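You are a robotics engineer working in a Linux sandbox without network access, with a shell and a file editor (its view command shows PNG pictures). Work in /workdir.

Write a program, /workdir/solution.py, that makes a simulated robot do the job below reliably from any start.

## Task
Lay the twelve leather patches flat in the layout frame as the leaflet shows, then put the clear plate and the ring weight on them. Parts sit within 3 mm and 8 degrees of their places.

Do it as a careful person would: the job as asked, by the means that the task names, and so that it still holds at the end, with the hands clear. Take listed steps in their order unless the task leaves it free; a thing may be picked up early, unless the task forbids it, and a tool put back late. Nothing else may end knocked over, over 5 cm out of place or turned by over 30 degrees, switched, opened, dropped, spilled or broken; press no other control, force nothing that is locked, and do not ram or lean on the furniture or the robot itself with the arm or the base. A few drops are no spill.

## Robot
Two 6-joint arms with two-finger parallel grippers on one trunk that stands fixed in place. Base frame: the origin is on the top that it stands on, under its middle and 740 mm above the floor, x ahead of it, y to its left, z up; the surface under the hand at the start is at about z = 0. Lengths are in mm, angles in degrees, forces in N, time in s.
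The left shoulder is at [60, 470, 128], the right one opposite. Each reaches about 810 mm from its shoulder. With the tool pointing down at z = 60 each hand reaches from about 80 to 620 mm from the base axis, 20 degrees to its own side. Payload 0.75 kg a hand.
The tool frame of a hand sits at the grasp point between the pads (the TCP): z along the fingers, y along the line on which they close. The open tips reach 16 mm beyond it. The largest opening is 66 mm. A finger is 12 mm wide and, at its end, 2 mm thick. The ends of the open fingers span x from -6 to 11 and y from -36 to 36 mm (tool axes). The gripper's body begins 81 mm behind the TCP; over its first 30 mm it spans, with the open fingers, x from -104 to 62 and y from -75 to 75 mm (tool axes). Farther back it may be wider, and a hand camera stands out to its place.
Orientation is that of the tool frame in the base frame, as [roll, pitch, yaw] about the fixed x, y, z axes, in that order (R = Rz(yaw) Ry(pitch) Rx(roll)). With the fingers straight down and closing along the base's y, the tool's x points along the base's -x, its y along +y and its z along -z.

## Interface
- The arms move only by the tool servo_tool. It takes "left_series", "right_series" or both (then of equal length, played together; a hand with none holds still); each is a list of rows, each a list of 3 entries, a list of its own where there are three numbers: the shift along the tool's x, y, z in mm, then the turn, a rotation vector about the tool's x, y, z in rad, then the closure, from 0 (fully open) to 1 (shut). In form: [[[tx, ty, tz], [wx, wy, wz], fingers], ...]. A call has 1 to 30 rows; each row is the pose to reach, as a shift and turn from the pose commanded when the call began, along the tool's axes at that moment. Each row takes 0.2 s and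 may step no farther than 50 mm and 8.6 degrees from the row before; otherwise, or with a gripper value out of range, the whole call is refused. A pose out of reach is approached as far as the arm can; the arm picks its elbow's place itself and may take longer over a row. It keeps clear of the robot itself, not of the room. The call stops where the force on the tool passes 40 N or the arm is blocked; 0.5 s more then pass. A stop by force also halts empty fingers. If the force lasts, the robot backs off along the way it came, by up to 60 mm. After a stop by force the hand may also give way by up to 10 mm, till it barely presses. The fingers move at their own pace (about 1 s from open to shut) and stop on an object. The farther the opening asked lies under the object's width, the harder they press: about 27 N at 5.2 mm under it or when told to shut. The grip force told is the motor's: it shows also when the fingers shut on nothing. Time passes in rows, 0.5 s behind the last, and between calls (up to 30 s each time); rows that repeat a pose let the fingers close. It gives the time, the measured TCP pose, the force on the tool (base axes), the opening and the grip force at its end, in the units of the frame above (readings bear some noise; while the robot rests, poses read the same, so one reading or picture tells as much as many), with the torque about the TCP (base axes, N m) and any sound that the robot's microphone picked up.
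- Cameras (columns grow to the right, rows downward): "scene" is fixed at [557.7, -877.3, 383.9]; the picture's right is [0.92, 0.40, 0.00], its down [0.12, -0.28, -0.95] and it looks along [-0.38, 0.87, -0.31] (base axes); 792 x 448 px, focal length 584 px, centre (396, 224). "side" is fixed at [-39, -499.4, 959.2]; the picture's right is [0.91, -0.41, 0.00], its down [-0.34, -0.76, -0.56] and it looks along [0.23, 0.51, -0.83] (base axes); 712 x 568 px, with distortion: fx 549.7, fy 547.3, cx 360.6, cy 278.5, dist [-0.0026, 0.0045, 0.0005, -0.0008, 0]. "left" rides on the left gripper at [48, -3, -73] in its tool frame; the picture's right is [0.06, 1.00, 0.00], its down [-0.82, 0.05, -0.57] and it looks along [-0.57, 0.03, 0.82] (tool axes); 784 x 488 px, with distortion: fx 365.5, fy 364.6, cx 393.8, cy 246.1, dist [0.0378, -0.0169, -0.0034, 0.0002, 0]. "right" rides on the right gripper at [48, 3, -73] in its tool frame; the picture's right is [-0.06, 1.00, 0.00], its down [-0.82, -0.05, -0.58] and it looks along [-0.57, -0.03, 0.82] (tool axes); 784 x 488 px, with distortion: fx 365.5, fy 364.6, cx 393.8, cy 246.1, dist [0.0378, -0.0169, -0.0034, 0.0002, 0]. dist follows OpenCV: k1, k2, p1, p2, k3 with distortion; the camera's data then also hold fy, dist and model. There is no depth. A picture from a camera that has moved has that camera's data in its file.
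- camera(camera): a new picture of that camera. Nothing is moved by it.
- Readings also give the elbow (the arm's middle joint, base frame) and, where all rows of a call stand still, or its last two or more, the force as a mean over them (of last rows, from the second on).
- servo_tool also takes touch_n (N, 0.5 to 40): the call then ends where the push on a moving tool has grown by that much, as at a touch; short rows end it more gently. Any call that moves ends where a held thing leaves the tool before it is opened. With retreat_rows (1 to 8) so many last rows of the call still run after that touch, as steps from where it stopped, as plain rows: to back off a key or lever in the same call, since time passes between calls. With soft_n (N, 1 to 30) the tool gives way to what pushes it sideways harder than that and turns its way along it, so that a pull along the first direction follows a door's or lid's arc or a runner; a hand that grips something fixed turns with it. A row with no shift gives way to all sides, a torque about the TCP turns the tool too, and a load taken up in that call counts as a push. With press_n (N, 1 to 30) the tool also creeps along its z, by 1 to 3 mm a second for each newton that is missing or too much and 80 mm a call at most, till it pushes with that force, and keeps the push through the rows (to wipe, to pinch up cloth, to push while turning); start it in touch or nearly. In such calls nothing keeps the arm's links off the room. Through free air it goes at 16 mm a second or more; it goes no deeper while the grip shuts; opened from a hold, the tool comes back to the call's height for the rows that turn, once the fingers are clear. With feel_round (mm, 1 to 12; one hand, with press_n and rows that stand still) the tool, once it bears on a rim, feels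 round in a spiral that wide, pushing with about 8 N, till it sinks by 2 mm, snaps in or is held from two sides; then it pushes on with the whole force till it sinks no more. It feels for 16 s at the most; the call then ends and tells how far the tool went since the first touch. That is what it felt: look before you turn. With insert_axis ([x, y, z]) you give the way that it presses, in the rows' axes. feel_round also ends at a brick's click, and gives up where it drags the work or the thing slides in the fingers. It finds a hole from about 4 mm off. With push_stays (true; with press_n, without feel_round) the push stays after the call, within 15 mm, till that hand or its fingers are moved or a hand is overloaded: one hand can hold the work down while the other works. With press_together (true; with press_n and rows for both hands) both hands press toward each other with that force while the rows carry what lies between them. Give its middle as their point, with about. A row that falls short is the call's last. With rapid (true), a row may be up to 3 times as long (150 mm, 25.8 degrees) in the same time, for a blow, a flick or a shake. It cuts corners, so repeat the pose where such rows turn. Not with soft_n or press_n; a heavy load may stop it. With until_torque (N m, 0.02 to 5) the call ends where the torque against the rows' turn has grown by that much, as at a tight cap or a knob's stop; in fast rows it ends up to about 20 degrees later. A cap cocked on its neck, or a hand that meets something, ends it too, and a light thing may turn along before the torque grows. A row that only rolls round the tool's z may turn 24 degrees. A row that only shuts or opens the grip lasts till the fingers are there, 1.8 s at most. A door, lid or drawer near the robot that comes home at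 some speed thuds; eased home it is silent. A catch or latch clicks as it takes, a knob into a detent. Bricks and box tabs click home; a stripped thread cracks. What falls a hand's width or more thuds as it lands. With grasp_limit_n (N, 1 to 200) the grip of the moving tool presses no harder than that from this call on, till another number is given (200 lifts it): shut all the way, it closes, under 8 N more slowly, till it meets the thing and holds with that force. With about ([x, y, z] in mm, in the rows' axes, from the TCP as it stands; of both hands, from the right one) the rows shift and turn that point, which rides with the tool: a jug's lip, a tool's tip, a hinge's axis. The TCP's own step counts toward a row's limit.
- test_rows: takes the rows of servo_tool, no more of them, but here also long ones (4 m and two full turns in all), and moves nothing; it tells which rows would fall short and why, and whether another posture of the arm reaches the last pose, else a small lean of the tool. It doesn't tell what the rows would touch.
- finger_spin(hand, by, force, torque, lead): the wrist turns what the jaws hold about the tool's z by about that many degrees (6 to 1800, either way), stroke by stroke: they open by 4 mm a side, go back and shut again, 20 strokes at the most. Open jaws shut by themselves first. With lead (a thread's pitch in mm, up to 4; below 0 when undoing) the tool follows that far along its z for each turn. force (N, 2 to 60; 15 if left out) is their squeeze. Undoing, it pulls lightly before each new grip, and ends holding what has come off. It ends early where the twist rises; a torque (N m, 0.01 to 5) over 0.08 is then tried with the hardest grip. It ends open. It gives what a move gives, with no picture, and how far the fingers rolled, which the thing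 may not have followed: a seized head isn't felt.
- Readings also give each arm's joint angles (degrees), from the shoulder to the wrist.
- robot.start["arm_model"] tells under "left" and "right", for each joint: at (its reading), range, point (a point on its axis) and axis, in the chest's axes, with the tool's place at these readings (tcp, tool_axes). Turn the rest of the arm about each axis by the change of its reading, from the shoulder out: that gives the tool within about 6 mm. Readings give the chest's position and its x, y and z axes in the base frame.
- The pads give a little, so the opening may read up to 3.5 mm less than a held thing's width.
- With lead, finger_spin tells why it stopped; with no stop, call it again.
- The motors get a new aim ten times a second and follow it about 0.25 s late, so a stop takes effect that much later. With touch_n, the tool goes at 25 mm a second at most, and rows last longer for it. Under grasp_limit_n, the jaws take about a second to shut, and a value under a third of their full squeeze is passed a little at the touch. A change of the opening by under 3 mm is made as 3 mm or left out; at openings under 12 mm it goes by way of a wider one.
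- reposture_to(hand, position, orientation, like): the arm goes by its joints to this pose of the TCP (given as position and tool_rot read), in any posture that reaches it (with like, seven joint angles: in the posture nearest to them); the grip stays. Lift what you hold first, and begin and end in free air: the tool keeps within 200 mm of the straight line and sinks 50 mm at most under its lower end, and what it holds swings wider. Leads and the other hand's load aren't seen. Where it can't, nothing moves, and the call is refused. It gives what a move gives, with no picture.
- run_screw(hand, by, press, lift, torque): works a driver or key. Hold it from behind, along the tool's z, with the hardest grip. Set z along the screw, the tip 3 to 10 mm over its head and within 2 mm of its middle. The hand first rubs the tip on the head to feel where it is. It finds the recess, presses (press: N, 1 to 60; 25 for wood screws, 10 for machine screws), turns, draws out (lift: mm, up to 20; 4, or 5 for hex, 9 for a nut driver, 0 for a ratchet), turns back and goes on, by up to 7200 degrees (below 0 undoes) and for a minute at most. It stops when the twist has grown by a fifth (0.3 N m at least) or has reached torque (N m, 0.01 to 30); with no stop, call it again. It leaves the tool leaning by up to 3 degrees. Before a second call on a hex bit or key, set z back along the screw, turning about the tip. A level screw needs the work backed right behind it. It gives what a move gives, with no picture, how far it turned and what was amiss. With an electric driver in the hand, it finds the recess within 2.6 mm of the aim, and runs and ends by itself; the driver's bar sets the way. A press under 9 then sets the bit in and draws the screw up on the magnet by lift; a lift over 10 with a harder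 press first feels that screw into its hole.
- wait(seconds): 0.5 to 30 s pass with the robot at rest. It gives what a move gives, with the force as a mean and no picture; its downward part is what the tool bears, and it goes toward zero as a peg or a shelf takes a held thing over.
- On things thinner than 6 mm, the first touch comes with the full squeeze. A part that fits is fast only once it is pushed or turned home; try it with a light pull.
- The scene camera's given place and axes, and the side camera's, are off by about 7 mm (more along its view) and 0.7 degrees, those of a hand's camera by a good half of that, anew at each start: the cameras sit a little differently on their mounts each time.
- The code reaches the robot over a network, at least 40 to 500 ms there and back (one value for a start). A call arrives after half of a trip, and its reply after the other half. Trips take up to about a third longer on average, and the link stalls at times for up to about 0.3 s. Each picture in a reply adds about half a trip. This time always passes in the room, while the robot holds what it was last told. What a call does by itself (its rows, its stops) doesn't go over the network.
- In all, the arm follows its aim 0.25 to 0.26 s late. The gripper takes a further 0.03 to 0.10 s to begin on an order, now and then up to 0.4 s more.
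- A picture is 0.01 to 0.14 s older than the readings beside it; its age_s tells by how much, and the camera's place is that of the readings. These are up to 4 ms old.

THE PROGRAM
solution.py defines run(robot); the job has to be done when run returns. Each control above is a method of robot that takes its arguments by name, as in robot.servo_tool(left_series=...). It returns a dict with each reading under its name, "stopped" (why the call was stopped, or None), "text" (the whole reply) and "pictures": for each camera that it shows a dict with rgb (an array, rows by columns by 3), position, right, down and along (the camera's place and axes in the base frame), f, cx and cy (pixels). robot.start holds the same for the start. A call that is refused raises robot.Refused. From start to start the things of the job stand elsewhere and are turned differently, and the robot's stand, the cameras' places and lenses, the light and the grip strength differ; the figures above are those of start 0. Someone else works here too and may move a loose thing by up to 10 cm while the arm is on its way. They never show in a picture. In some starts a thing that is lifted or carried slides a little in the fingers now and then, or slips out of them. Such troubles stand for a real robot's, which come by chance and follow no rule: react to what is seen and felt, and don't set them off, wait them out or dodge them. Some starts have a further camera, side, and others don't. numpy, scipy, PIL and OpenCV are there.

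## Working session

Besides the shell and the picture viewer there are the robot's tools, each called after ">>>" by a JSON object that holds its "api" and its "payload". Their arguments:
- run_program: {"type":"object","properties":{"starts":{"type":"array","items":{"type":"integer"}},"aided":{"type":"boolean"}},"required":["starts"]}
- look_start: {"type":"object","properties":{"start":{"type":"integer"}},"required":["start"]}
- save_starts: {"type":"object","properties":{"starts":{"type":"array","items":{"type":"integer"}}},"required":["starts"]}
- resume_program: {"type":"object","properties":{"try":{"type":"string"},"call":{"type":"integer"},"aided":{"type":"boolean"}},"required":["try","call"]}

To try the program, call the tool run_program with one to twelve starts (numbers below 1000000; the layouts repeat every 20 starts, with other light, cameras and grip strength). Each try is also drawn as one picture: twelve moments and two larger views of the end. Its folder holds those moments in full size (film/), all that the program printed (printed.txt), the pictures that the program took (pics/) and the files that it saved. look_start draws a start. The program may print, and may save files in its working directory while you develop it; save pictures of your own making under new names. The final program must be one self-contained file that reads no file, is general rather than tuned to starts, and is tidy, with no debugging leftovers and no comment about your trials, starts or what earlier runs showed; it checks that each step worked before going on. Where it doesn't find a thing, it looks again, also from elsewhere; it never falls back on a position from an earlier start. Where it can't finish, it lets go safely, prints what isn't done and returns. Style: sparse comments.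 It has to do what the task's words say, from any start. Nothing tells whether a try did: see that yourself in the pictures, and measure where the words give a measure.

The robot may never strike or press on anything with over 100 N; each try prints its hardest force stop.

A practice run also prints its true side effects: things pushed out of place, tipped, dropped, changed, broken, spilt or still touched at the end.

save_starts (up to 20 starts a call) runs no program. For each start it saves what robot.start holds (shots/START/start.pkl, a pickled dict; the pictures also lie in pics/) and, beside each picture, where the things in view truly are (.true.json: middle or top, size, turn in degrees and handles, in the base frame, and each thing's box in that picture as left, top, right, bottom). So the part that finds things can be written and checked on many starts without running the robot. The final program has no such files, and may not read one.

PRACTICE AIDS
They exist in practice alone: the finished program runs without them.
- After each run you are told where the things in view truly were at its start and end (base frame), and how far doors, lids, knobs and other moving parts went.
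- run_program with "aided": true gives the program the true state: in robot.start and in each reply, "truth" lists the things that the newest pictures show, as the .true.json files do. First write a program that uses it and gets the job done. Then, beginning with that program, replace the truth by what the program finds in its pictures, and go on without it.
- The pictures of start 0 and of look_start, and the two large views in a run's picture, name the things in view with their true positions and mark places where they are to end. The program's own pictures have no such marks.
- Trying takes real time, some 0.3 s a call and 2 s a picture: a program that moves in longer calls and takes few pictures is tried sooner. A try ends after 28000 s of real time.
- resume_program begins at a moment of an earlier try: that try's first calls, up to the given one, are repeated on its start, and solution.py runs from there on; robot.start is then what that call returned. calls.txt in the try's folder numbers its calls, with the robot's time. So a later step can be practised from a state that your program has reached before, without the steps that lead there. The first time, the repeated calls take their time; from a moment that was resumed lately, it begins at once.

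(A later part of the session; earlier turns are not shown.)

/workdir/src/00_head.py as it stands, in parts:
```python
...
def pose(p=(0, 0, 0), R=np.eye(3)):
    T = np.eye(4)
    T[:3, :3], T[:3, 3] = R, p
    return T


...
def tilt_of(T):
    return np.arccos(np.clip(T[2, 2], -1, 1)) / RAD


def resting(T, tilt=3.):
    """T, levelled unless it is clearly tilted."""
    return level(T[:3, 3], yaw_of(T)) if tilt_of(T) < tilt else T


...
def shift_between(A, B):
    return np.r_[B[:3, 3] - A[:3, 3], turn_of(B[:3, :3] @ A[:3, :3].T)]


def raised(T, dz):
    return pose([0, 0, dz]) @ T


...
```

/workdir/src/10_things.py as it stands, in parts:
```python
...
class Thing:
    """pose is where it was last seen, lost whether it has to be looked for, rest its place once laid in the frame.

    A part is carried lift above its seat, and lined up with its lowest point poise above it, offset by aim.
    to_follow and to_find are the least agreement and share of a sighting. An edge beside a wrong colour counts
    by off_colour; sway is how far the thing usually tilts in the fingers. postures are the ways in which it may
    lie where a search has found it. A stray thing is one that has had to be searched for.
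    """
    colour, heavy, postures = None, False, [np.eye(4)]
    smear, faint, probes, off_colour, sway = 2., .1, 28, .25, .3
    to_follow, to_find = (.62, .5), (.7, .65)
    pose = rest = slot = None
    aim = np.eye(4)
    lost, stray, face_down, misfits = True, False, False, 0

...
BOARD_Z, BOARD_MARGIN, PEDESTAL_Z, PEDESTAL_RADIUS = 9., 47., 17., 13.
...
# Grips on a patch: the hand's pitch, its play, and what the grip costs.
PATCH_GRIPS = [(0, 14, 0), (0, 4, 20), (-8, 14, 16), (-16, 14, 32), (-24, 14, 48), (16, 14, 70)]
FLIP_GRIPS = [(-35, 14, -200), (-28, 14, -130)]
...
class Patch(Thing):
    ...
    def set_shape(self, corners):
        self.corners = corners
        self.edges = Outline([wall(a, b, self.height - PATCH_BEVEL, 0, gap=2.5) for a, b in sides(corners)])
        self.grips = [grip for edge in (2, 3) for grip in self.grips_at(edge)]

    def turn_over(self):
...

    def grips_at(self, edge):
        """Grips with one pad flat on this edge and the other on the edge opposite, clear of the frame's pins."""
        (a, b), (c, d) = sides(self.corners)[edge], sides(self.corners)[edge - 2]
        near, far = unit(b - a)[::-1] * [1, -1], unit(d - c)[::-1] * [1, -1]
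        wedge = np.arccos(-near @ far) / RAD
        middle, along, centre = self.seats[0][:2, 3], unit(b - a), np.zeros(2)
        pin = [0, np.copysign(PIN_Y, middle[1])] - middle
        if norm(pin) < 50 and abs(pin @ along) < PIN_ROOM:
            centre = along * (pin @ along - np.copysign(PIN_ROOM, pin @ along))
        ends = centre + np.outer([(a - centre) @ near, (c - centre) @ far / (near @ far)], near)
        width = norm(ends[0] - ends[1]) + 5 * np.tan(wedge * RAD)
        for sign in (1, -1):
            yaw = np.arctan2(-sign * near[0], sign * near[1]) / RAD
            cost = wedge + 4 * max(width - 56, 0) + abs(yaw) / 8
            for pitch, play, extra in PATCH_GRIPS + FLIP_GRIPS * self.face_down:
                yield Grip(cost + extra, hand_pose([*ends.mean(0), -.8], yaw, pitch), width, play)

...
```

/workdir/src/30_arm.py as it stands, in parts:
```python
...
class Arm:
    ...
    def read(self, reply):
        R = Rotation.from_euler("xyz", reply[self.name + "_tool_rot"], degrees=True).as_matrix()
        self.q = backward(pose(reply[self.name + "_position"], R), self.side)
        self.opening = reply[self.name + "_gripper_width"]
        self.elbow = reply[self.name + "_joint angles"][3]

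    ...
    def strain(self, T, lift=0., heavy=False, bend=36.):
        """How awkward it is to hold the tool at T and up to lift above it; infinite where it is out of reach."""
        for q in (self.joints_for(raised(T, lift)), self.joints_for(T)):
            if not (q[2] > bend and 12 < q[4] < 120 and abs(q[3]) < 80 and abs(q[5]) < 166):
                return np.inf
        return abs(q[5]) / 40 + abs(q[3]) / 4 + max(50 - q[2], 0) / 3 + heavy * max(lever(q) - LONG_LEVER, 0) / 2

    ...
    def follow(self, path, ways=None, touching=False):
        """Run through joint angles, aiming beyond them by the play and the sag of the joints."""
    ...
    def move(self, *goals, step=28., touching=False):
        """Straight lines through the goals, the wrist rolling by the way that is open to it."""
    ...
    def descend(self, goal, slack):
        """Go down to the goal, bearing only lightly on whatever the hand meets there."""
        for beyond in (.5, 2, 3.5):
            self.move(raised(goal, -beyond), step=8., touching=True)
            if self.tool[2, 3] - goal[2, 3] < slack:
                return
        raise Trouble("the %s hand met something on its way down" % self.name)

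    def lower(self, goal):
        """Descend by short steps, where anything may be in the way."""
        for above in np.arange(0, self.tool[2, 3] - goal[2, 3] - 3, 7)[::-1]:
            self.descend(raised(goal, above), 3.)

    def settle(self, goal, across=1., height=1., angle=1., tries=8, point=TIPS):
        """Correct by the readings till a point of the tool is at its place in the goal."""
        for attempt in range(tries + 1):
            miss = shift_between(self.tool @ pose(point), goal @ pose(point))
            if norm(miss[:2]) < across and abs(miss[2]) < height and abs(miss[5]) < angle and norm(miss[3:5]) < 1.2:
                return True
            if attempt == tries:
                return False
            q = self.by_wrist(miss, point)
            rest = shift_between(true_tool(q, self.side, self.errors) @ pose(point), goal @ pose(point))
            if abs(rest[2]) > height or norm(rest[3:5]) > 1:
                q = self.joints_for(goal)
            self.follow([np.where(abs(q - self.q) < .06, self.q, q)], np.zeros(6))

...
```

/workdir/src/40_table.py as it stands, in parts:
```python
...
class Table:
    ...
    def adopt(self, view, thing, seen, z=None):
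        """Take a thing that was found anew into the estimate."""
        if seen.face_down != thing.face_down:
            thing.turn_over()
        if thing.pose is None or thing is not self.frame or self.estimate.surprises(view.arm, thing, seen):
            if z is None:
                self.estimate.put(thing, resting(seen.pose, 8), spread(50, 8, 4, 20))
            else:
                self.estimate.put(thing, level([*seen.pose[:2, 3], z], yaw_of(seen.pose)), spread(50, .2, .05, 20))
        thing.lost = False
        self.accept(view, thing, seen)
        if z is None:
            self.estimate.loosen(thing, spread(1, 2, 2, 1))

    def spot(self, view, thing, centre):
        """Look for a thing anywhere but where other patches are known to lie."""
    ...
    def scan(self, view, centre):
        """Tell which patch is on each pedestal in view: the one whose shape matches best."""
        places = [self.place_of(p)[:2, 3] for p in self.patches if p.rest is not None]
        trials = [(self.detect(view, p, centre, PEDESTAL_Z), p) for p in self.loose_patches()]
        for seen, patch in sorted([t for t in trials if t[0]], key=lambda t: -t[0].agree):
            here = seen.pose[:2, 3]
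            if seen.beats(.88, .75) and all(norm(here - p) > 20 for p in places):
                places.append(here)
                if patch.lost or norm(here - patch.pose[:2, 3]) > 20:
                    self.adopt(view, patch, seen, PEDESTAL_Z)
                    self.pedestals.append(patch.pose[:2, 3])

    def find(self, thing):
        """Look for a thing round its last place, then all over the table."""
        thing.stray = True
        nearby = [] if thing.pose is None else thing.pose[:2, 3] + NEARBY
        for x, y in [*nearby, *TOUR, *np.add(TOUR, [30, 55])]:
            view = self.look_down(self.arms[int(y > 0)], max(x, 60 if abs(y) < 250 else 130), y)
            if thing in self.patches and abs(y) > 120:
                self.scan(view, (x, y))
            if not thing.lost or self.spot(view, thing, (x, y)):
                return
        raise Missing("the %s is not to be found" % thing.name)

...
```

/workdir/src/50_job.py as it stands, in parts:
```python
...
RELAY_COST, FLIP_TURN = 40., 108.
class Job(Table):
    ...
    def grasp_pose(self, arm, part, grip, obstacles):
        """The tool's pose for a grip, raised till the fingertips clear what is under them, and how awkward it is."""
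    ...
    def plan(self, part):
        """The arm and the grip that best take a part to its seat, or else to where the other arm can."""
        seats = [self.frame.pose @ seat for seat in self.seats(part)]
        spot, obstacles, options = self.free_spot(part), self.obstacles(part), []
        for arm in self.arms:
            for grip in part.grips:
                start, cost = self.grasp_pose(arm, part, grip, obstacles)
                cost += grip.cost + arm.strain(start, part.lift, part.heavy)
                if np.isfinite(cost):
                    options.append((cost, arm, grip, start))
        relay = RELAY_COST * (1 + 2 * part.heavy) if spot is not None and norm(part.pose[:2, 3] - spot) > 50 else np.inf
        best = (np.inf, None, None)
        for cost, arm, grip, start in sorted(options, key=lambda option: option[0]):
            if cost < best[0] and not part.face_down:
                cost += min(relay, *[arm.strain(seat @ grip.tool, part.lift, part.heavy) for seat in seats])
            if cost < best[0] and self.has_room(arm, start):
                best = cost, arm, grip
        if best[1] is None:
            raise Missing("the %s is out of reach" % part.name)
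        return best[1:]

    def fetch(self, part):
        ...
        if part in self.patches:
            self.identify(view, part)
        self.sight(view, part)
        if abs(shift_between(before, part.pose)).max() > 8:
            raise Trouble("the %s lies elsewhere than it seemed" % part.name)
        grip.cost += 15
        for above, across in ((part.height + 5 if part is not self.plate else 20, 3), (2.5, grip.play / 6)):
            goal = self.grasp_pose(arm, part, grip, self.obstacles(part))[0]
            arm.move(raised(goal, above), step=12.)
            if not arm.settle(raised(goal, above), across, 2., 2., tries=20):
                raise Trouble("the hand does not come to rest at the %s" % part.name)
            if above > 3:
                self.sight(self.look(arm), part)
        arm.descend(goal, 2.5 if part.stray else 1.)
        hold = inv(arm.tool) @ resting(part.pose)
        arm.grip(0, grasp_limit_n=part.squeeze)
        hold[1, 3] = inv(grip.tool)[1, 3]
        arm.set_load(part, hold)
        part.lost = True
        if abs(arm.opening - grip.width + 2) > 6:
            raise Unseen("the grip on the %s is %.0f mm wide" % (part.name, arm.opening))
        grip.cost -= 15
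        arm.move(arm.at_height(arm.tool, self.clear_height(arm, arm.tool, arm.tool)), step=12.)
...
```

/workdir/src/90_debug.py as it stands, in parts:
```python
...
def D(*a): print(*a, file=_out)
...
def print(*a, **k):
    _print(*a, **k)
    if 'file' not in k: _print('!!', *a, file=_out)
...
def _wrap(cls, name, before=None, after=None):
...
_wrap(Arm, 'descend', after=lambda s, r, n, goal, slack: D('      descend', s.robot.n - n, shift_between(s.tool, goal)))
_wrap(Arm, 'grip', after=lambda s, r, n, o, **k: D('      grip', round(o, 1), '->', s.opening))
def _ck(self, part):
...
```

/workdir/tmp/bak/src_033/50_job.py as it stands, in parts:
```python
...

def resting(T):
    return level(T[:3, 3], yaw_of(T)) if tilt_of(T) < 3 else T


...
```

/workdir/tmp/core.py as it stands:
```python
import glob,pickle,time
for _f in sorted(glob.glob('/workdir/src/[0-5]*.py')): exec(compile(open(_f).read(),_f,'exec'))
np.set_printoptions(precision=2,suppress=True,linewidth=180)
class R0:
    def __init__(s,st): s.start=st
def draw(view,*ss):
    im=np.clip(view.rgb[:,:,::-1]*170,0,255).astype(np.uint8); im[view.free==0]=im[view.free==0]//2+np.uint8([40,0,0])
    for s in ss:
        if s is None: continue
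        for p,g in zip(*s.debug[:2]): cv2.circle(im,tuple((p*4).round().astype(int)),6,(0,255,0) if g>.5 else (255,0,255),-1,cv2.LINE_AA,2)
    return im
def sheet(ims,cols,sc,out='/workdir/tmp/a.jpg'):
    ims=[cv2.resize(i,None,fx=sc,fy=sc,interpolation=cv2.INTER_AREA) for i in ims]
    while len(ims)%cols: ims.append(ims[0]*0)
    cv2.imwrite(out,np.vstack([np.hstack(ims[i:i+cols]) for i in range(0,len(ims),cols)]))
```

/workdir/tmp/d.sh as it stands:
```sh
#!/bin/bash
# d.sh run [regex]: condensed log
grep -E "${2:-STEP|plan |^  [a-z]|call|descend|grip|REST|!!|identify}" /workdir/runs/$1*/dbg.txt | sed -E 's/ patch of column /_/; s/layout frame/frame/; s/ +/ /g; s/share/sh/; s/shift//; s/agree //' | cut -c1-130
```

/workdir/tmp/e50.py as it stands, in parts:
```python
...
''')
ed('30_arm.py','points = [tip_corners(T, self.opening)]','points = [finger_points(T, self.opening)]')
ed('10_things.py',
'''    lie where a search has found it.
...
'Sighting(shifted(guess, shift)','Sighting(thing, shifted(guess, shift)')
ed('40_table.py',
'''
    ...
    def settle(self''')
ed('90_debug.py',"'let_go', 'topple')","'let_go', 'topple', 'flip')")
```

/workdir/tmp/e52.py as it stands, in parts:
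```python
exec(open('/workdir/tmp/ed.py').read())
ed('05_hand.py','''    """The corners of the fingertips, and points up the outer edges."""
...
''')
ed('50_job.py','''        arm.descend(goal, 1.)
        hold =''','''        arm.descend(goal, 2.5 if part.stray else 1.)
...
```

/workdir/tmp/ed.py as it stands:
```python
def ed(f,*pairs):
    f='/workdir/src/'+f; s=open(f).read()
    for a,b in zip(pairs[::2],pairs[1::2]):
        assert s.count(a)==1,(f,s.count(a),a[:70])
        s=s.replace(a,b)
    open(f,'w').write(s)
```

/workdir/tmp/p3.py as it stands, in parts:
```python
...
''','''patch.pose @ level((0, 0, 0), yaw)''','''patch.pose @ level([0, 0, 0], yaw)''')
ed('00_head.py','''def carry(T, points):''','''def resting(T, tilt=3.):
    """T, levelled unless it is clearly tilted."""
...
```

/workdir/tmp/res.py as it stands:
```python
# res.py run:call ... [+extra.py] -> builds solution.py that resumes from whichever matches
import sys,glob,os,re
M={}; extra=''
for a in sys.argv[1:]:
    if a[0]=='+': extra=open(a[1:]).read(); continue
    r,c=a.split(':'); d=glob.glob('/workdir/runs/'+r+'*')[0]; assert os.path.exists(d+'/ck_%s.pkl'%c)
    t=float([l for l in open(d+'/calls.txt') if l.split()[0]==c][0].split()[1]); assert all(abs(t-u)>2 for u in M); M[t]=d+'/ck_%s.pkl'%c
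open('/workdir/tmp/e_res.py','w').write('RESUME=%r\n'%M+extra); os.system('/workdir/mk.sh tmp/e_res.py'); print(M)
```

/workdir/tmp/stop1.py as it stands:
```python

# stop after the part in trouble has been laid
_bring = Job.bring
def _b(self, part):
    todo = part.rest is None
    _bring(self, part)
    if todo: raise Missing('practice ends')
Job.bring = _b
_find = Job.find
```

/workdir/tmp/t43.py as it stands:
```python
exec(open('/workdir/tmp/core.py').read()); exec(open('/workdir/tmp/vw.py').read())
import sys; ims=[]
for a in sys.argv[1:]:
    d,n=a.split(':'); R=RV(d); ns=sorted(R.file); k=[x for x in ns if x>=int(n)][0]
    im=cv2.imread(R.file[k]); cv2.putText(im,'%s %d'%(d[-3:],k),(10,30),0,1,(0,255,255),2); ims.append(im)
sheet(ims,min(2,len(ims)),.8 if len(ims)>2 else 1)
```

```bash
cd /workdir && grep -B12 -m1 -F "at [250.27 208.62" runs/050_start156/dbg.txt | grep -E "listcomp|detect|->" | cut -c1-140; grep -B14 -m1 -F "at [248.48 188.33" runs/050_start156/dbg.txt | grep -E "listcomp|detect|->" | cut -c1-140;  grep -B14 -m1 -F "at [286.68 418.32" runs/049_start151/dbg.txt | grep -E "listcomp|detect|->" | cut -c1-140
python - <<'E'
import glob,re,numpy as np
zs=[]
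for f in glob.glob('/workdir/runs/034_*/dbg.txt'):
    s=open(f).read(); s=s[s.index('  survey'):s.index('STEP')]
    for m in re.finditer(r'(?:listcomp>|detect) \w+ patch of column \d: agree (\S+) share (\S+) shift \[(.*?)\]',s):
        if float(m[1])>.88 and float(m[2])>.75: zs.append(float(m[3].split()[2]))
print(len(zs),np.unique(zs,return_counts=True))
E
```

```text
      grip 66.0 -> 65.6
      detect grey patch of column 1: agree 0.90 share 1.00 shift [250. 210.  10.  -0.  -0. 175.]
      detect red patch of column 2: agree 1.00 share 1.00 shift [273. 364.  20.   0.  -0. -10.]
      detect black patch of column 2: agree 0.79 share 1.00 shift [250. 212.  12.  -0.   0.  -1.]
      detect red patch of column 3: agree 0.98 share 1.00 shift [267. 277.  20.  -0.  -0.   7.]
      -> grey patch of column 1 [250.27 208.62  16.77  -0.    -0.   174.75] seen-est [ 0.01 -0.11 -3.59 -0.39 -0.37 -0.05]
      grip 0 -> 45.8
      grip 66.0 -> 65.9
      detect grey patch of column 1: agree 1.00 share 1.00 shift [247. 189.   9.  -0.  -0. 173.]
      detect red patch of column 2: agree 1.00 share 1.00 shift [274. 363.  21.   0.  -0. -10.]
      detect red patch of column 3: agree 1.00 share 1.00 shift [268. 277.  21.  -0.  -0.   8.]
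      -> grey patch of column 1 [248.48 188.33  16.72  -0.    -0.   173.14] seen-est [-0.03 -0.35 -3.75 -0.4  -0.45  0.08]
      grip 66.0 -> 65.9
      detect black patch of column 3: agree 0.98 share 1.00 shift [286. 419.  11.  -0.   0.  26.]
      detect red patch of column 4: agree 1.00 share 0.50 shift [246. 350.  16.  -0.   0.  10.]
      -> black patch of column 3 [286.68 418.32  16.74  -0.     0.    25.54] seen-est [-0.05  0.79 -3.71 -0.15 -0.06 -0.01]
241 (array([14., 15., 16., 17., 18., 19., 20.]), array([11, 16, 52, 64, 62, 28,  8]))
```

```bash
cd /workdir && grep -A14 -m1 -F "at [248.48 188.33" runs/050_start156/dbg.txt | sed -E 's/ patch of column /_/; s/ +/ /g' | cut -c1-150
```

```text
 plan left cost -164 width 50.7 play 14 tilt 35 yaw 77 at [248.48 188.33 16.72 -0. -0. 173.14]
 [pic 208 left]
 identify grey_1: agree 0.91 share 1.00 shift [-0.2 -0.2 -4.34 -2.87 -1.38 0.7 ]
 identify grey_1: agree 0.83 share 1.00 shift [ 0.06 -0.08 -4.19 -1.68 -3.93 1.15]
 identify black_2: agree 0.80 share 1.00 shift [ 0.35 1.43 -2.5 -10.27 -2.59 4.74]
 identify black_2: agree 0.80 share 1.00 shift [ 0.35 1.43 -2.5 -10.27 -2.59 4.74]
 sight grey_1: agree 0.84 share 1.00 shift [-0.13 -0.03 -3.7 0.2 0.29 0.4 ]
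 -> grey_1 [248.44 188.84 16.63 0. -0. 173.53] seen-est [ 0.04 0.01 -0.34 -0.01 0. 0.03]
 settle False 20 [-1.22 0.3 -2.35 0.09 0.2 -0.1 ]
!! again (call 229): the hand does not come to rest at the grey_1
 grip 66.0 -> 65.9
STEP grey_1 call 231 t 372.7
 fetch grey_1
 plan left cost -149 width 50.7 play 14 tilt 35 yaw 77 at [248.44 188.84 16.63 0. -0. 173.53]
 [pic 234 left]
```

```bash
cd /workdir && cat > tmp/e53.py <<'E'
exec(open('/workdir/tmp/ed.py').read())
ed('40_table.py','''                if patch.lost or norm(here - patch.pose[:2, 3]) > 20:
                    self.adopt(view, patch, seen, PEDESTAL_Z)
                    self.pedestals.append(patch.pose[:2, 3])
''','''                if patch.lost or norm(here - patch.pose[:2, 3]) > 20:
                    patch.stray |= seen.pose[2, 3] < PEDESTAL_Z - 4
                    self.adopt(view, patch, seen, None if patch.stray else PEDESTAL_Z)
                    if not patch.stray:
                        self.pedestals.append(patch.pose[:2, 3])
''',
'''            if thing in self.patches and abs(y) > 120:
                self.scan(view, (x, y))
            if not thing.lost or self.spot(view, thing, (x, y)):
''','''            if thing in self.patches and abs(y) > 120:
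                self.scan(view, (x, y))
            if not thing.lost or self.spot(view, thing, (x, y)):
''')
ed('10_things.py','''        self.grips = [grip for edge in (2, 3) for grip in self.grips_at(edge)]
''','''        self.grips, self.flip_grips = ([*self.grips_at(2, kinds), *self.grips_at(3, kinds)] for kinds in (GRIPS, FLIP_GRIPS))
''',
'def grips_at(self, edge):','def grips_at(self, edge, kinds):',
'in PATCH_GRIPS + FLIP_GRIPS * self.face_down:','in kinds:',
'PATCH_GRIPS = [','GRIPS = [',
'A stray thing is one that has had to be searched for.','A stray thing is one that was not where it belongs.')
ed('50_job.py','''        for arm in self.arms:
            for grip in part.grips:
                start, cost = self.grasp_pose(arm, part, grip, obstacles)
                cost += grip.cost + arm.strain(start, part.lift, part.heavy)
                if np.isfinite(cost):
                    options.append((cost, arm, grip, start))
        relay = RELAY_COST * (1 + 2 * part.heavy) if spot is not None and norm(part.pose[:2, 3] - spot) > 50 else np.inf
''','''        relay = RELAY_COST * (1 + 2 * part.heavy) if spot is not None and norm(part.pose[:2, 3] - spot) > 50 else np.inf
        grips = part.grips + part.flip_grips if part.face_down and np.isinf(relay) else part.grips
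        for arm, grip in product(self.arms, grips):
            start, cost = self.grasp_pose(arm, part, grip, obstacles)
            cost += grip.cost + arm.strain(start, part.lift, part.heavy)
            if np.isfinite(cost):
                options.append((cost, arm, grip, start))
''',
'''            arm.move(raised(goal, above), step=12.)
            if not arm.settle''','''            if part.stray:
                arm.lower(raised(goal, above))
            arm.move(raised(goal, above), step=12.)
            if not arm.settle''')
E
python tmp/e53.py; python tmp/res.py 045_start148:174 045_start150:181 045_start151:320 045_start156:153 +tmp/stop1.py
```

```text
{226.1: '/workdir/runs/045_start148/ck_174.pkl', 249.1: '/workdir/runs/045_start150/ck_181.pkl', 485.1: '/workdir/runs/045_start151/ck_320.pkl', 216.6: '/workdir/runs/045_start156/ck_153.pkl'}
```

>>> {"api": "resume_program", "payload": {"try": "runs/045_start156", "call": 153, "aided": true}}

```text
start 156: the program ran to its end; ended at 945 s after 505 calls; force stops 0; side effects: none; picture: runs/051_start156/film.png
truly, at the start (base frame, mm): layout frame middle [285.0, 42.0, 19.0], turned -93.0 degrees; leather patch middle [200.0, -237.0, 19.0], turned -82.0 degrees; leather patch middle [193.0, 282.0, 19.0], turned -106.0 degrees; leather patch middle [271.0, -238.0, 19.0], turned -85.0 degrees; leather patch middle [276.0, 365.0, 19.0], turned -100.0 degrees; leather patch middle [271.0, -151.0, 19.0], turned -76.0 degrees; leather patch middle [202.0, 456.0, 19.0], turned -103.0 degrees; leather patch middle [275.0, -323.0, 19.0], turned -86.0 degrees; leather patch middle [270.0, 281.0, 19.0], turned -83.0 degrees; leather patch middle [277.0, 452.0, 19.0], turned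 -108.0 degrees; leather patch middle [199.0, -152.0, 19.0], turned -83.0 degrees; leather patch middle [197.0, -323.0, 19.0], turned -94.0 degrees; leather patch middle [196.0, 372.0, 19.0], turned -84.0 degrees; pressing plate middle [398.0, 358.0, 51.0], turned -94.0 degrees; ring weight middle [441.0, -260.0, 25.0], turned -41.0 degrees; patch board middle [315.0, -238.0, 9.0], turned -90.0 degrees
truly, at the end (base frame, mm): layout frame middle [285.0, 42.0, 19.0], turned -93.0 degrees; leather patch middle [245.0, 120.0, 18.0], turned -94.0 degrees; leather patch middle [122.0, 59.0, 2.0], turned -94.0 degrees; leather patch middle [271.0, -238.0, 19.0], turned -85.0 degrees; leather patch middle [271.0, 343.0, 19.0], turned -98.0 degrees; leather patch middle [271.0, -151.0, 19.0], turned -76.0 degrees; leather patch middle [195.0, 433.0, 19.0], turned -101.0 degrees; leather patch middle [275.0, -323.0, 19.0], turned -86.0 degrees; leather patch middle [267.0, 258.0, 19.0], turned -81.0 degrees; leather patch middle [270.0, 430.0, 19.0], turned -106.0 degrees; leather patch middle [199.0, -152.0, 19.0], turned -83.0 degrees; leather patch middle [197.0, -323.0, 19.0], turned -94.0 degrees; leather patch middle [191.0, 348.0, 19.0], turned -82.0 degrees; pressing plate middle [393.0, 339.0, 51.0], turned -92.0 degrees; ring weight middle [441.0, -260.0, 25.0], turned -41.0 degrees; patch board middle [311.0, 340.0, 11.0], turned -92.0 degrees
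again (call 180): left arm: stopped in row 6 (left hand): the held thing left the tool; the commanded pose is now the measured one
again (call 200): the grip on the grey patch of column 1 is 0 mm wide
again (call 218): the grip on the grey patch of column 1 is 0 mm wide
again (call 255): the grip on the grey patch of column 1 is 1 mm wide
again (call 384): the grip on the grey patch of column 1 is 42 mm wide
again (call 444): the left hand met something on its way down
again (call 466): the left hand met something on its way down
again (call 592): the grey patch of column 1 lies elsewhere than it seemed
stopped: the grey patch of column 1 could not be laid
not done: grey patch of column 1, brown patch of column 1, red patch of column 2, black patch of column 2, grey patch of column 2, brown patch of column 3, red patch of column 3, black patch of column 3, black patch of column 4, grey patch of column 4, red patch of column 4, clear plate, ring weight
cpu 77 s, nudges 0
```

```bash
cd /workdir && tmp/d.sh 051_start156 "plan |^  (flip|set_d)|REST|!! again|grip 0" | cut -c1-100 | sed 's/width/w/; s/play/p/; s/!! again//' | head -75; python - <<'E'
import pickle,numpy as np
L=pickle.load(open('/workdir/runs/051_start156/log.pkl','rb'))
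last=None
for i,(n,kw,d) in enumerate(L):
    for t in d.get('truth') or []:
        if 'board' in t['name'] and t['centre'][1]>0:
            c=t['centre']
            if last is None or np.abs(np.subtract(c,last)).max()>1.5: print(i,c,end='; '); last=c
E
```

```text
 plan left cost 27 w 50.5 p 4 tilt 0 yaw -6 at [250.62 212.62 8.2 4.62 -11.41 174.45]
 grip 0 -> 48.6
 flip left
 set_down left
 (call 180): left arm: stopped in row 6 (left hand): the held thing left the tool; the comma
 plan left cost 36 w 50.7 p 14 tilt 0 yaw 77 at [ 243.44 195.71 2.13 -1.42 -0.36 -174.04]
 grip 0 -> 0.0
 (call 200): the grip on the grey_1 is 0 mm wide
 plan left cost 39 w 50.7 p 14 tilt 0 yaw -103 at [ 243.59 195.98 2.37 0.45 0.22 -174. ]
 grip 0 -> 0.0
 (call 218): the grip on the grey_1 is 0 mm wide
 plan left cost 51 w 50.7 p 14 tilt 0 yaw 77 at [ 244.2 196.07 2.49 -0.8 0.39 -173.97]
 grip 0 -> 0.0
 the grip on the grey_1 is 0 mm wide
 plan left cost 56 w 50.7 p 4 tilt 0 yaw 77 at [ 244.33 196.18 2.37 -1.14 0.52 -173.96]
 grip 0 -> 0.8
 (call 255): the grip on the grey_1 is 1 mm wide
 plan left cost 54 w 50.7 p 14 tilt 0 yaw -103 at [ 230.29 198.64 4.47 -0.64 -1.12 -174.3 ]
 grip 0 -> 0.0
 the grip on the grey_1 is 0 mm wide
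 plan left cost 59 w 50.7 p 4 tilt 0 yaw -103 at [ 222.33 199.94 4.37 -0.05 -1.26 -174.09]
 grip 0 -> 0.0
 the grip on the grey_1 is 0 mm wide
 plan left cost 66 w 50.7 p 14 tilt 0 yaw 77 at [ 222.54 200.2 3.66 0.72 -3.69 -174.15]
 grip 0 -> 0.0
 the grip on the grey_1 is 0 mm wide
 plan left cost 71 w 50.7 p 4 tilt 0 yaw 77 at [ 215.44 201.23 6.39 1.22 0.83 -174.3 ]
 grip 0 -> 0.0
 the grip on the grey_1 is 0 mm wide
 plan left cost 69 w 50.7 p 14 tilt 0 yaw -103 at [ 215.6 201.15 6.21 0.32 0.39 -174.32]
 grip 0 -> 0.0
 the grip on the grey_1 is 0 mm wide
 plan left cost 74 w 50.7 p 4 tilt 0 yaw -103 at [ 216.01 201.37 6.21 0.17 0.43 -174.18]
 grip 0 -> 0.0
 the grip on the grey_1 is 0 mm wide
 plan left cost 81 w 50.7 p 14 tilt 0 yaw 77 at [ 213.72 202.46 6.33 -0.34 -0.27 -174.56]
 grip 0 -> 41.8
 (call 384): the grip on the grey_1 is 42 mm wide
 plan left cost 86 w 50.7 p 4 tilt 0 yaw 77 at [210.51 192.36 5.73 1.86 -0.1 172.56]
 grip 0 -> 0.0
 the grip on the grey_1 is 0 mm wide
 plan left cost 84 w 50.7 p 14 tilt 0 yaw -103 at [187.47 200.49 5.33 -0.02 0.19 163.71]
 grip 0 -> 0.0
 the grip on the grey_1 is 0 mm wide
 plan left cost 48 w 50.5 p 4 tilt 0 yaw 174 at [177.65 202.18 5.54 -0.42 0.07 168.48]
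 (call 444): the left hand met something on its way down
 plan left cost 63 w 50.5 p 4 tilt 0 yaw 174 at [177.56 202.67 3.84 -1.44 0.04 168.62]
 (call 466): the left hand met something on its way down
 plan left cost 78 w 50.5 p 4 tilt 0 yaw 174 at [177.57 202.8 3.61 -1.43 0.11 168.62]
 the left hand met something on its way down
 plan left cost 89 w 50.7 p 4 tilt 0 yaw -103 at [177.51 203.1 3.37 -1.43 -0. 168.64]
 grip 0 -> 0.0
 the grip on the grey_1 is 0 mm wide
 plan left cost 7 w 50.5 p 14 tilt 0 yaw -6 at [171.03 204.02 5.18 -0.28 -0.1 171.4 ]
 the left hand met something on its way down
 plan left cost 52 w 50.7 p 14 tilt 8 yaw 77 at [171.1 204.39 3.4 -4.42 2.56 171.8 ]
 grip 0 -> 0.0
 the grip on the grey_1 is 0 mm wide
 plan left cost 22 w 50.5 p 14 tilt 0 yaw -6 at [158.83 206.08 4.82 -0.62 0.12 170.78]
 grip 0 -> 0.0
 the grip on the grey_1 is 0 mm wide
 plan left cost 55 w 50.7 p 14 tilt 8 yaw -103 at [ 157.93 182.98 0.14 -0.41 1.78 -177.78]
 grip 0 -> 46.6
 flip left
 set_down left
 plan left cost -123 w 50.5 p 14 tilt 28 yaw -6 at [120.14 59.97 0. 0. 0. 11.76]
 (call 592): the grey_1 lies elsewhere than it seemed
 plan left cost -123 w 50.5 p 14 tilt 28 yaw -6 at [118.97 67.89 -0. -0. -0. 3.09]
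 grip 0 -> 49.8
 flip left
 plan left cost 6 w 50.5 p 14 tilt 0 yaw 0 at [ 130.36 73.1 -0.01 0.22 -0.68 -139.18]
 grip 0 -> 49.4
 set_down left
160 [316.0, 363.0, 11.0]; 554 [311.0, 340.0, 11.0]; 
```

```bash
cd /workdir && grep -B6 -A16 -m1 -F "at [ 243.44 195.71" runs/051_start156/dbg.txt | sed -E 's/ patch of column /_/; s/ +/ /g' | cut -c1-150;  python - <<'E'
import pickle,numpy as np
L=pickle.load(open('/workdir/runs/051_start156/log.pkl','rb'))
for i in list(range(188,201)):
    n,kw,d=L[i]
    print(i,n,d.get('left_position'),d.get('left_contact_force'),d.get('left_gripper_width'),[(t['centre'],t['tilt'],t['foot_top_z']) for t in d.get('truth') or [] if 'leather' in t['name'] and abs(t['centre'][1]-200)<30 and n=='camera'])
E
python tmp/t43.py 051_start156:189 051_start156:195 051_start156:203 051_start156:545
```

```text
188 servo_tool [249.1, 191.2, 57.3] [0.6, -0.6, 1.4] 65.9 []
189 servo_tool [248.9, 191.7, 50.6] [0.5, -1.3, 2.3] 65.9 []
190 servo_tool [249.3, 191.2, 43.5] [0.7, -0.2, 3.4] 65.9 []
191 servo_tool [249.1, 191.7, 36.9] [0.2, -0.7, 3.2] 65.9 []
192 servo_tool [248.7, 190.7, 29.9] [0.8, -0.1, 2.4] 65.9 []
193 servo_tool [248.0, 192.0, 29.2] [3.0, -2.7, -2.1] 65.9 []
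194 camera None None None [([248.0, 203.0, 2.0], 180, [0.0, 5.0])]
195 servo_tool [248.2, 191.5, 24.7] [-0.7, -0.1, 2.7] 65.9 []
196 servo_tool [249.3, 189.3, 25.1] [-2.0, 3.7, -0.1] 65.9 []
197 servo_tool [247.7, 192.8, 25.4] [-0.9, 2.3, -2.3] 65.9 []
198 servo_tool [247.7, 191.3, 24.0] [0.8, -0.9, 1.3] 65.9 []
199 servo_tool [249.3, 191.0, 21.3] [-0.3, -1.0, 2.2] 65.9 []
200 servo_tool [249.9, 192.2, 20.0] [0.1, -0.1, 1.0] 0.0 []
```

View /workdir/tmp/a.jpg

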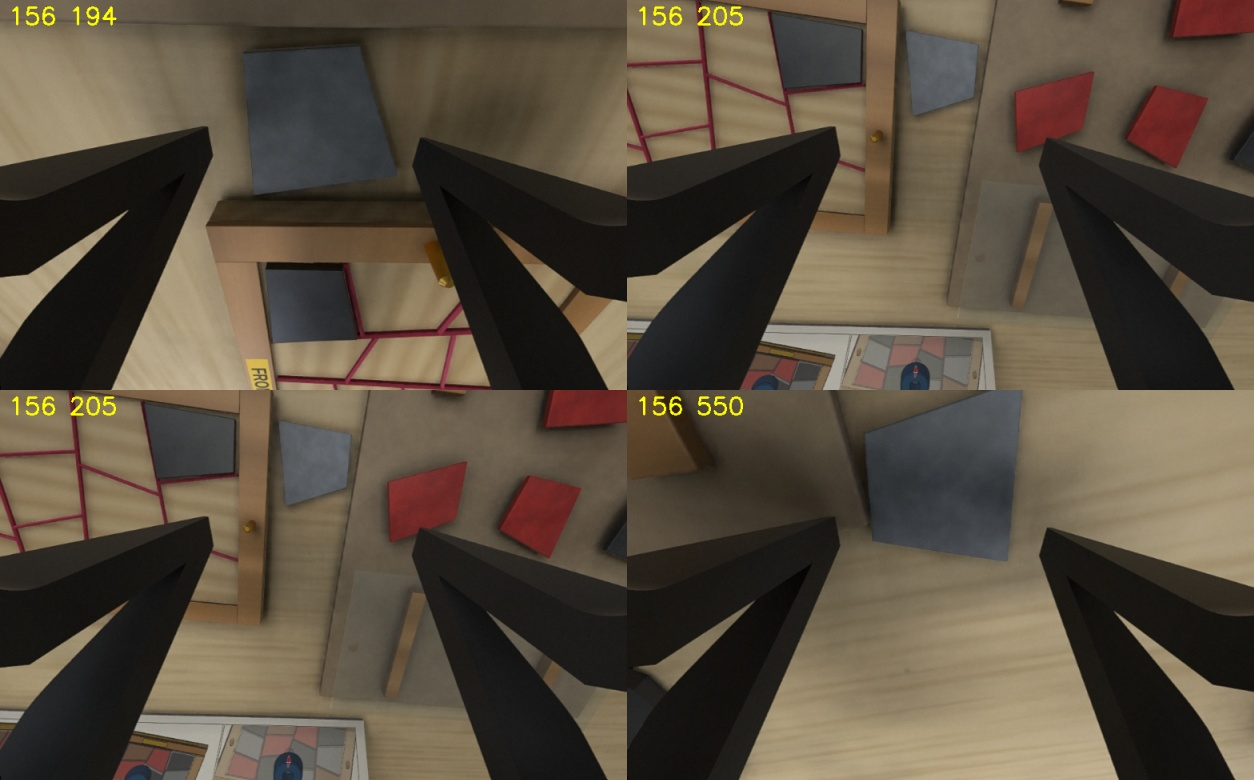

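```bash
cd /workdir && grep -B8 -A19 -m1 -E "plan left cost 36" runs/051_start156/dbg.txt | sed -E 's/ patch of column /_/; s/ +/ /g' | cut -c1-150; grep -E "^      descend" runs/051_start156/dbg.txt | awk '{print $0}' | sed -n '1,400p' | sed -E 's/.*\[ *//' | awk '{printf "%s ", $3}' | cut -c1-700
```

```text
 detect grey_1: agree 1.00 share 1.00 shift [ 243. 196. 5. -0. -0. -174.]
 detect red_2: agree 1.00 share 0.85 shift [271. 363. 19. 0. -0. -10.]
 detect red_3: agree 1.00 share 0.84 shift [265. 276. 21. 0. -0. 7.]
 detect red_3: agree 0.80 share 0.77 shift [ 272. 366. 17. 0. -0. -104.]
 detect red_4: agree 0.84 share 0.53 shift [ 194. 370. 18. 0. 0. -163.]
 -> grey_1 [ 243.44 195.71 2.13 -1.42 -0.36 -174.04] seen-est [ 0.06 -0.02 2.5 0.27 -0.88 -0.08]
STEP grey_1 call 185 t 266.9
 fetch grey_1
 plan left cost 36 width 50.7 play 14 tilt 0 yaw 77 at [ 243.44 195.71 2.13 -1.42 -0.36 -174.04]
 [pic 187 left]
 identify grey_1: agree 0.99 share 1.00 shift [ 0.62 1.27 0.31 1.34 -0.59 0.24]
 identify grey_1: agree 0.83 share 1.00 shift [ 0.91 1.48 0.49 0.75 -2.31 1.01]
 identify black_2: agree 0.80 share 0.97 shift [ 0.74 4.01 0.3 -12. -1.45 5.08]
 identify black_2: agree 0.80 share 0.97 shift [ 0.74 4.01 0.3 -12. -1.45 5.08]
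 sight grey_1: agree 0.99 share 1.00 shift [ 0.62 1.27 0.28 1.25 -0.52 0.22]
 -> grey_1 [ 244.12 196.71 2.46 -0.5 1.48 -173.82] seen-est [ 0.04 0.08 0.01 0. -0. 0. ]
 descend 1 [ 0.24 0.18 0.31 0.09 0.14 -0.08]
 descend 1 [ 0.33 -0.31 0.12 -0.08 -0.02 0.07]
 descend 1 [-0.22 0.14 0.39 -0.02 -0.03 0.01]
 descend 1 [-0.13 -0.41 0.15 -0.07 -0.01 -0.04]
 descend 1 [ 0.12 0.55 0.31 0.17 -0.15 0.01]
 settle True 0 [ 0.9 -0.79 1. -0.16 -0.19 -0.09]
 [pic 194 left]
 sight grey_1: agree 0.94 share 1.00 shift [-0.14 0.57 0.34 0.96 0.05 -0.09]
 -> grey_1 [ 244.07 197.06 2.79 -0.51 2.96 -173.89] seen-est [-0.05 0.19 0.04 0. -0. -0.01]
 descend 1 [ 0.42 -0.01 -1.32 0.06 0.19 0.09]
 settle True 2 [ 0.97 0.25 -0.67 -0. -0.11 -0.31]
 descend 1 [-0.76 0.47 -0.34 0.24 0.16 0.06]
-1.61 2.62 1.42 1.65 0.65 1.57 1.65 0.31 0.12 0.39 0.15 0.31 -1.32 -0.34 0.35 0.18 -0.26 -0.08 0.2 -1.31 -0.41 0.33 0.39 0.36 -0.68 0.19 0.6 -0.34 0.32 0.4 0.49 0.53 0.41 0.14 -0.23 -0.09 -0.35 -0.16 0.13 0.45 -0.23 -0.45 0.42 0.38 0.27 -0.88 -0.37 0.28 0.06 0.36 -0.02 0.36 0.43 1.23 0.99 -0.47 -0.31 -0.44 -0.58 -0.95 -1.29 0.02 -0.54 -0.72 1.49 0.55 1.03 0.3 0.58 -0.18 -0.1 0.66 0.41 0.06 1.28 1.12 1.24 -0.17 0.6 -0.08 -0.76 -0.07 -0.83 -0.57 0.37 -1.02 1.47 1.41 1.48 1.4 -0.07 -0.16 -0.6 -0.23 -0.37 -0.42 -0.59 -0.81 -0.86 1.04 1.68 1.32 1.09 1.43 -0.82 2.35 1.77 1.65 1.39 1.14 -0.74 0.84 0.25 -0.02 -0.1 -0.38 -0.14 1.38 0.68 0.62 0.44 0.95 0.78 0.38 1.12 0.54 0.23 -0.34 0.91 -0.27 -0.75 0
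```

```bash
cd /workdir && grep -n "resting(" src/*.py | cut -c1-150 && cat > tmp/e54.py <<'E'
exec(open('/workdir/tmp/ed.py').read())
ed('00_head.py','def resting(T, tilt=3.):','def resting(T):','if tilt_of(T) < tilt else T','if tilt_of(T) < 7 else T')
ed('40_table.py','resting(seen.pose, 8)','resting(seen.pose)')
ed('30_arm.py','''    def settle(self''','''    def touch_down(self, goal):
        """Feel for the surface about the goal, then take the weight off the fingertips."""
        self.descend(goal, 2.5)
        with suppress(Trouble):
            for beyond in (1.5, 3, 4.5):
                self.descend(raised(goal, -beyond), 1.5)
        self.follow([self.q], np.zeros(6))

    def settle(self''')
ed('50_job.py','''        arm.descend(goal, 2.5 if part.stray else 1.)
''','''        if part.stray and not part.heavy and part.pose[2, 3] < PEDESTAL_Z - 3:
            arm.touch_down(goal)
        else:
            arm.descend(goal, 1. + part.stray)
''')
ed('90_debug.py',"_wrap(Arm, 'grip'","_wrap(Arm, 'touch_down', after=lambda s, r, n, goal: D('      touched', s.robot.n - n, shift_between(s.tool, goal), [l[2].get(s.name + '_contact_force') for l in s.robot.log[-2:]]))\n_wrap(Arm, 'grip'")
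E
python tmp/e54.py; python tmp/res.py 045_start148:174 045_start150:181 045_start151:320 045_start156:153 +tmp/stop1.py
```

```text
src/00_head.py:57:def resting(T, tilt=3.):
src/40_table.py:146:                self.estimate.put(thing, resting(seen.pose, 8), spread(50, 8, 4, 20))
src/50_job.py:25:        wanted = resting(part.pose) @ grip.tool
src/50_job.py:58:        hover = resting(part.pose) @ grip.tool
src/50_job.py:77:        hold = inv(arm.tool) @ resting(part.pose)
src/50_job.py:98:        place = resting(part.pose)
{226.1: '/workdir/runs/045_start148/ck_174.pkl', 249.1: '/workdir/runs/045_start150/ck_181.pkl', 485.1: '/workdir/runs/045_start151/ck_320.pkl', 216.6: '/workdir/runs/045_start156/ck_153.pkl'}
```

>>> {"api": "resume_program", "payload": {"try": "runs/045_start156", "call": 153, "aided": true}}

```text
start 156: the program ran to its end; ended at 858 s after 576 calls; force stops 1, the hardest at 44 N; side effects: none; picture: runs/052_start156/film.png
truly, at the start (base frame, mm): layout frame middle [285.0, 42.0, 19.0], turned -93.0 degrees; leather patch middle [200.0, -237.0, 19.0], turned -82.0 degrees; leather patch middle [193.0, 282.0, 19.0], turned -106.0 degrees; leather patch middle [271.0, -238.0, 19.0], turned -85.0 degrees; leather patch middle [276.0, 365.0, 19.0], turned -100.0 degrees; leather patch middle [271.0, -151.0, 19.0], turned -76.0 degrees; leather patch middle [202.0, 456.0, 19.0], turned -103.0 degrees; leather patch middle [275.0, -323.0, 19.0], turned -86.0 degrees; leather patch middle [270.0, 281.0, 19.0], turned -83.0 degrees; leather patch middle [277.0, 452.0, 19.0], turned -108.0 degrees; leather patch middle [199.0, -152.0, 19.0], turned -83.0 degrees; leather patch middle [197.0, -323.0, 19.0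], turned -94.0 degrees; leather patch middle [196.0, 372.0, 19.0], turned -84.0 degrees; pressing plate middle [398.0, 358.0, 51.0], turned -94.0 degrees; ring weight middle [441.0, -260.0, 25.0], turned -41.0 degrees; patch board middle [315.0, -238.0, 9.0], turned -90.0 degrees
truly, at the end (base frame, mm): layout frame middle [285.0, 39.0, 19.0], turned -93.0 degrees; leather patch middle [245.0, 118.0, 18.0], turned -95.0 degrees; leather patch middle [268.0, 199.0, 2.0], turned 68.0 degrees; leather patch middle [271.0, -238.0, 19.0], turned -85.0 degrees; leather patch middle [277.0, 366.0, 19.0], turned -100.0 degrees; leather patch middle [271.0, -151.0, 19.0], turned -76.0 degrees; leather patch middle [203.0, 457.0, 19.0], turned -103.0 degrees; leather patch middle [275.0, -323.0, 19.0], turned -86.0 degrees; leather patch middle [271.0, 282.0, 19.0], turned -83.0 degrees; leather patch middle [278.0, 453.0, 19.0], turned -108.0 degrees; leather patch middle [199.0, -152.0, 19.0], turned -83.0 degrees; leather patch middle [197.0, -323.0, 19.0], turned -94.0 degrees; leather patch middle [196.0, 373.0, 19.0], turned -84.0 degrees; pressing plate middle [399.0, 358.0, 51.0], turned -94.0 degrees; ring weight middle [441.0, -260.0, 25.0], turned -41.0 degrees; patch board middle [317.0, 364.0, 11.0], turned -94.0 degrees
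again (call 187): the left hand met something on its way down
again (call 198): the left hand met something on its way down
again (call 357): the grey patch of column 1 lies elsewhere than it seemed
again (call 377): left arm: stopped in row 3 (left hand): the held thing left the tool; the commanded pose is now the measured one
again (call 401): the grip on the grey patch of column 1 is 0 mm wide
again (call 537): the grip on the grey patch of column 1 is 0 mm wide
again (call 563): left arm: stopped in row 4 (left hand): the held thing left the tool; the commanded pose is now the measured one
again (call 587): left arm: stopped in row 3 (left hand): the held thing left the tool; the commanded pose is now the measured one
again (call 711): the hand does not come to rest at the grey patch of column 1
again (call 726): left arm: stopped in row 1 (left hand): the force on the tool passed its limit at 44 N (the readings are from after the stop); the commanded pose is n
stopped: left arm: stopped in row 1 (left hand): the force on the tool passed its limit at 44 N (the readings are from after the stop); the commanded pose is now the measured one
not done: grey patch of column 1, brown patch of column 1, red patch of column 2, black patch of column 2, grey patch of column 2, brown patch of column 3, red patch of column 3, black patch of column 3, black patch of column 4, grey patch of column 4, red patch of column 4, clear plate, ring weight
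cpu 65 s, nudges 0
```

```bash
cd /workdir && tmp/d.sh 052_start156 "plan |^  (flip|set_d)|REST|grip 0|touched" | cut -c1-130 | sed 's/width/w/; s/play/p/; s/!! again//' | head -40
```

```text
 plan left cost 55 w 50.7 p 14 tilt 8 yaw -103 at [250.43 213.24 7.11 4.95 -15.94 174.3 ]
 touched 5 [ 0.95 0.85 4.08 0.28 -0.09 -0.09] [[0.5, -1.5, 2.2], [0.8, -0.5, -2.3]]
 grip 0 -> 49.6
 flip left
 set_down left
 flip left
 set_down left
 flip left
 set_down left
 flip left
 set_down left
 flip left
 set_down left
 plan left cost 7 w 50.5 p 14 tilt 0 yaw -6 at [251.08 212.92 8.25 0. 0. 174.67]
 touched 5 [-0.17 -0.01 4.01 0.08 0.08 0.14] [[-1.0, -1.4, 9.7], [1.0, 1.8, 8.6]]
 grip 0 -> 49.6
 flip left
 set_down left
 flip left
 set_down left
 plan left cost -193 w 50.5 p 14 tilt 35 yaw -6 at [252.08 207.1 10.03 0. 0. 170.12]
 touched 5 [-1.32 1.16 2.91 -0.02 0.55 0.64] [[-4.7, 3.9, 11.5], [-0.6, 0.1, -1.2]]
 grip 0 -> 49.3
 flip left
 set_down left
 plan left cost -193 w 50.5 p 14 tilt 35 yaw -6 at [251.23 207.63 6.3 0. 0. 166.17]
 plan left cost -178 w 50.5 p 14 tilt 35 yaw -6 at [251.82 206.21 6.23 0. -0. 166.56]
 plan left cost 7 w 50.5 p 14 tilt 0 yaw -6 at [250.74 205.36 6.27 -0. -0.05 166.28]
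 plan left cost -161 w 50.7 p 14 tilt 35 yaw -103 at [251.69 202.13 11.22 -2.62 -13.93 166.34]
 touched 5 [0. 1.96 2.94 0.52 0.32 0.27] [[-1.3, -1.1, 6.4], [0.7, -0.9, -1.4]]
 grip 0 -> 49.0
 plan right cost -164 w 50.7 p 14 tilt 35 yaw 77 at [251.71 199.29 10.39 1.52 -0.7 164.01]
 touched 5 [-0.02 -0.27 -2.87 -0.22 0.24 -0.03] [[-1.6, 4.3, 12.8], [-0.9, -0.1, 0.0]]
 grip 0 -> 0.0
 plan left cost 48 w 50.5 p 4 tilt 0 yaw 174 at [261.8 196.15 5.94 -1.24 6.42 167.2 ]
 plan left cost 63 w 50.5 p 4 tilt 0 yaw 174 at [263.15 196.49 6.24 -1.42 1.68 167.62]
 plan left cost 78 w 50.5 p 4 tilt 0 yaw 174 at [263.22 196.49 6.24 -1.36 1.52 167.65]
 plan left cost 93 w 50.5 p 4 tilt 0 yaw 174 at [263.23 196.51 6.26 -1.33 1.44 167.64]
 plan left cost 108 w 50.5 p 4 tilt 0 yaw 174 at [263.24 196.51 6.25 -1.36 1.4 167.64]
 plan left cost 36 w 50.7 p 14 tilt 0 yaw 77 at [263.28 196.55 6.24 -1.38 1.35 167.64]
```

```bash
cd /workdir && grep -A16 -m1 "set_down left" runs/052_start156/dbg.txt | sed -E 's/ patch of column /_/; s/ +/ /g' | cut -c1-110; python - <<'E'
import pickle,numpy as np
L=pickle.load(open('/workdir/runs/052_start156/log.pkl','rb'))
for i in list(range(178,188)):
    n,kw,d=L[i]
    print(i,n,d.get('left_position'),d.get('left_contact_force'),d.get('left_gripper_width'))
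E
```

```text
 set_down left
 descend 1 [-1.42 -0.27 0.91 -0.26 0.05 0.09]
 descend 1 [-1.49 -0.33 -0.07 -0.19 0.03 0.05]
 descend 1 [-1.38 -0.08 0.37 -0.21 0.06 -0. ]
 settle True 0 [-1.4 -0.14 0.34 -0.21 0.06 -0. ]
!! again (call 187): the left hand met something on its way down
STEP grey_1 call 188 t 264.1
 deliver left
 flip left
 set_down left
 descend 1 [-0.1 0.48 0.49 0.06 -0.09 -0.15]
 descend 1 [-0.63 0.12 2.43 0.21 0.08 -0.1 ]
 descend 1 [-0.45 0.46 -1.32 0.32 0.05 0.17]
 settle True 0 [-0.48 0.55 -1.29 0.32 0.05 0.17]
!! again (call 198): the left hand met something on its way down
STEP grey_1 call 199 t 275.6
 deliver left
178 test_rows None None None
179 servo_tool [148.5, 83.0, 66.2] [-0.6, 4.8, -0.5] 49.6
180 servo_tool [121.1, 52.7, 63.8] [0.5, 5.4, -0.7] 49.6
181 servo_tool [121.7, 53.4, 35.3] [0.4, -1.2, 1.5] 49.6
182 servo_tool [121.5, 53.1, 26.9] [0.5, -1.5, 1.1] 49.6
183 servo_tool [121.5, 53.2, 21.0] [0.9, -1.3, 1.8] 49.6
184 servo_tool [121.3, 53.0, 13.7] [-0.3, -0.9, 1.8] 49.6
185 servo_tool [121.3, 53.0, 13.6] [-0.5, 0.6, 15.8] 49.6
186 servo_tool [121.3, 52.9, 13.5] [0.3, 2.9, 19.4] 49.6
187 servo_tool [121.3, 52.8, 13.5] [-0.3, 3.9, 22.1] 49.6
```

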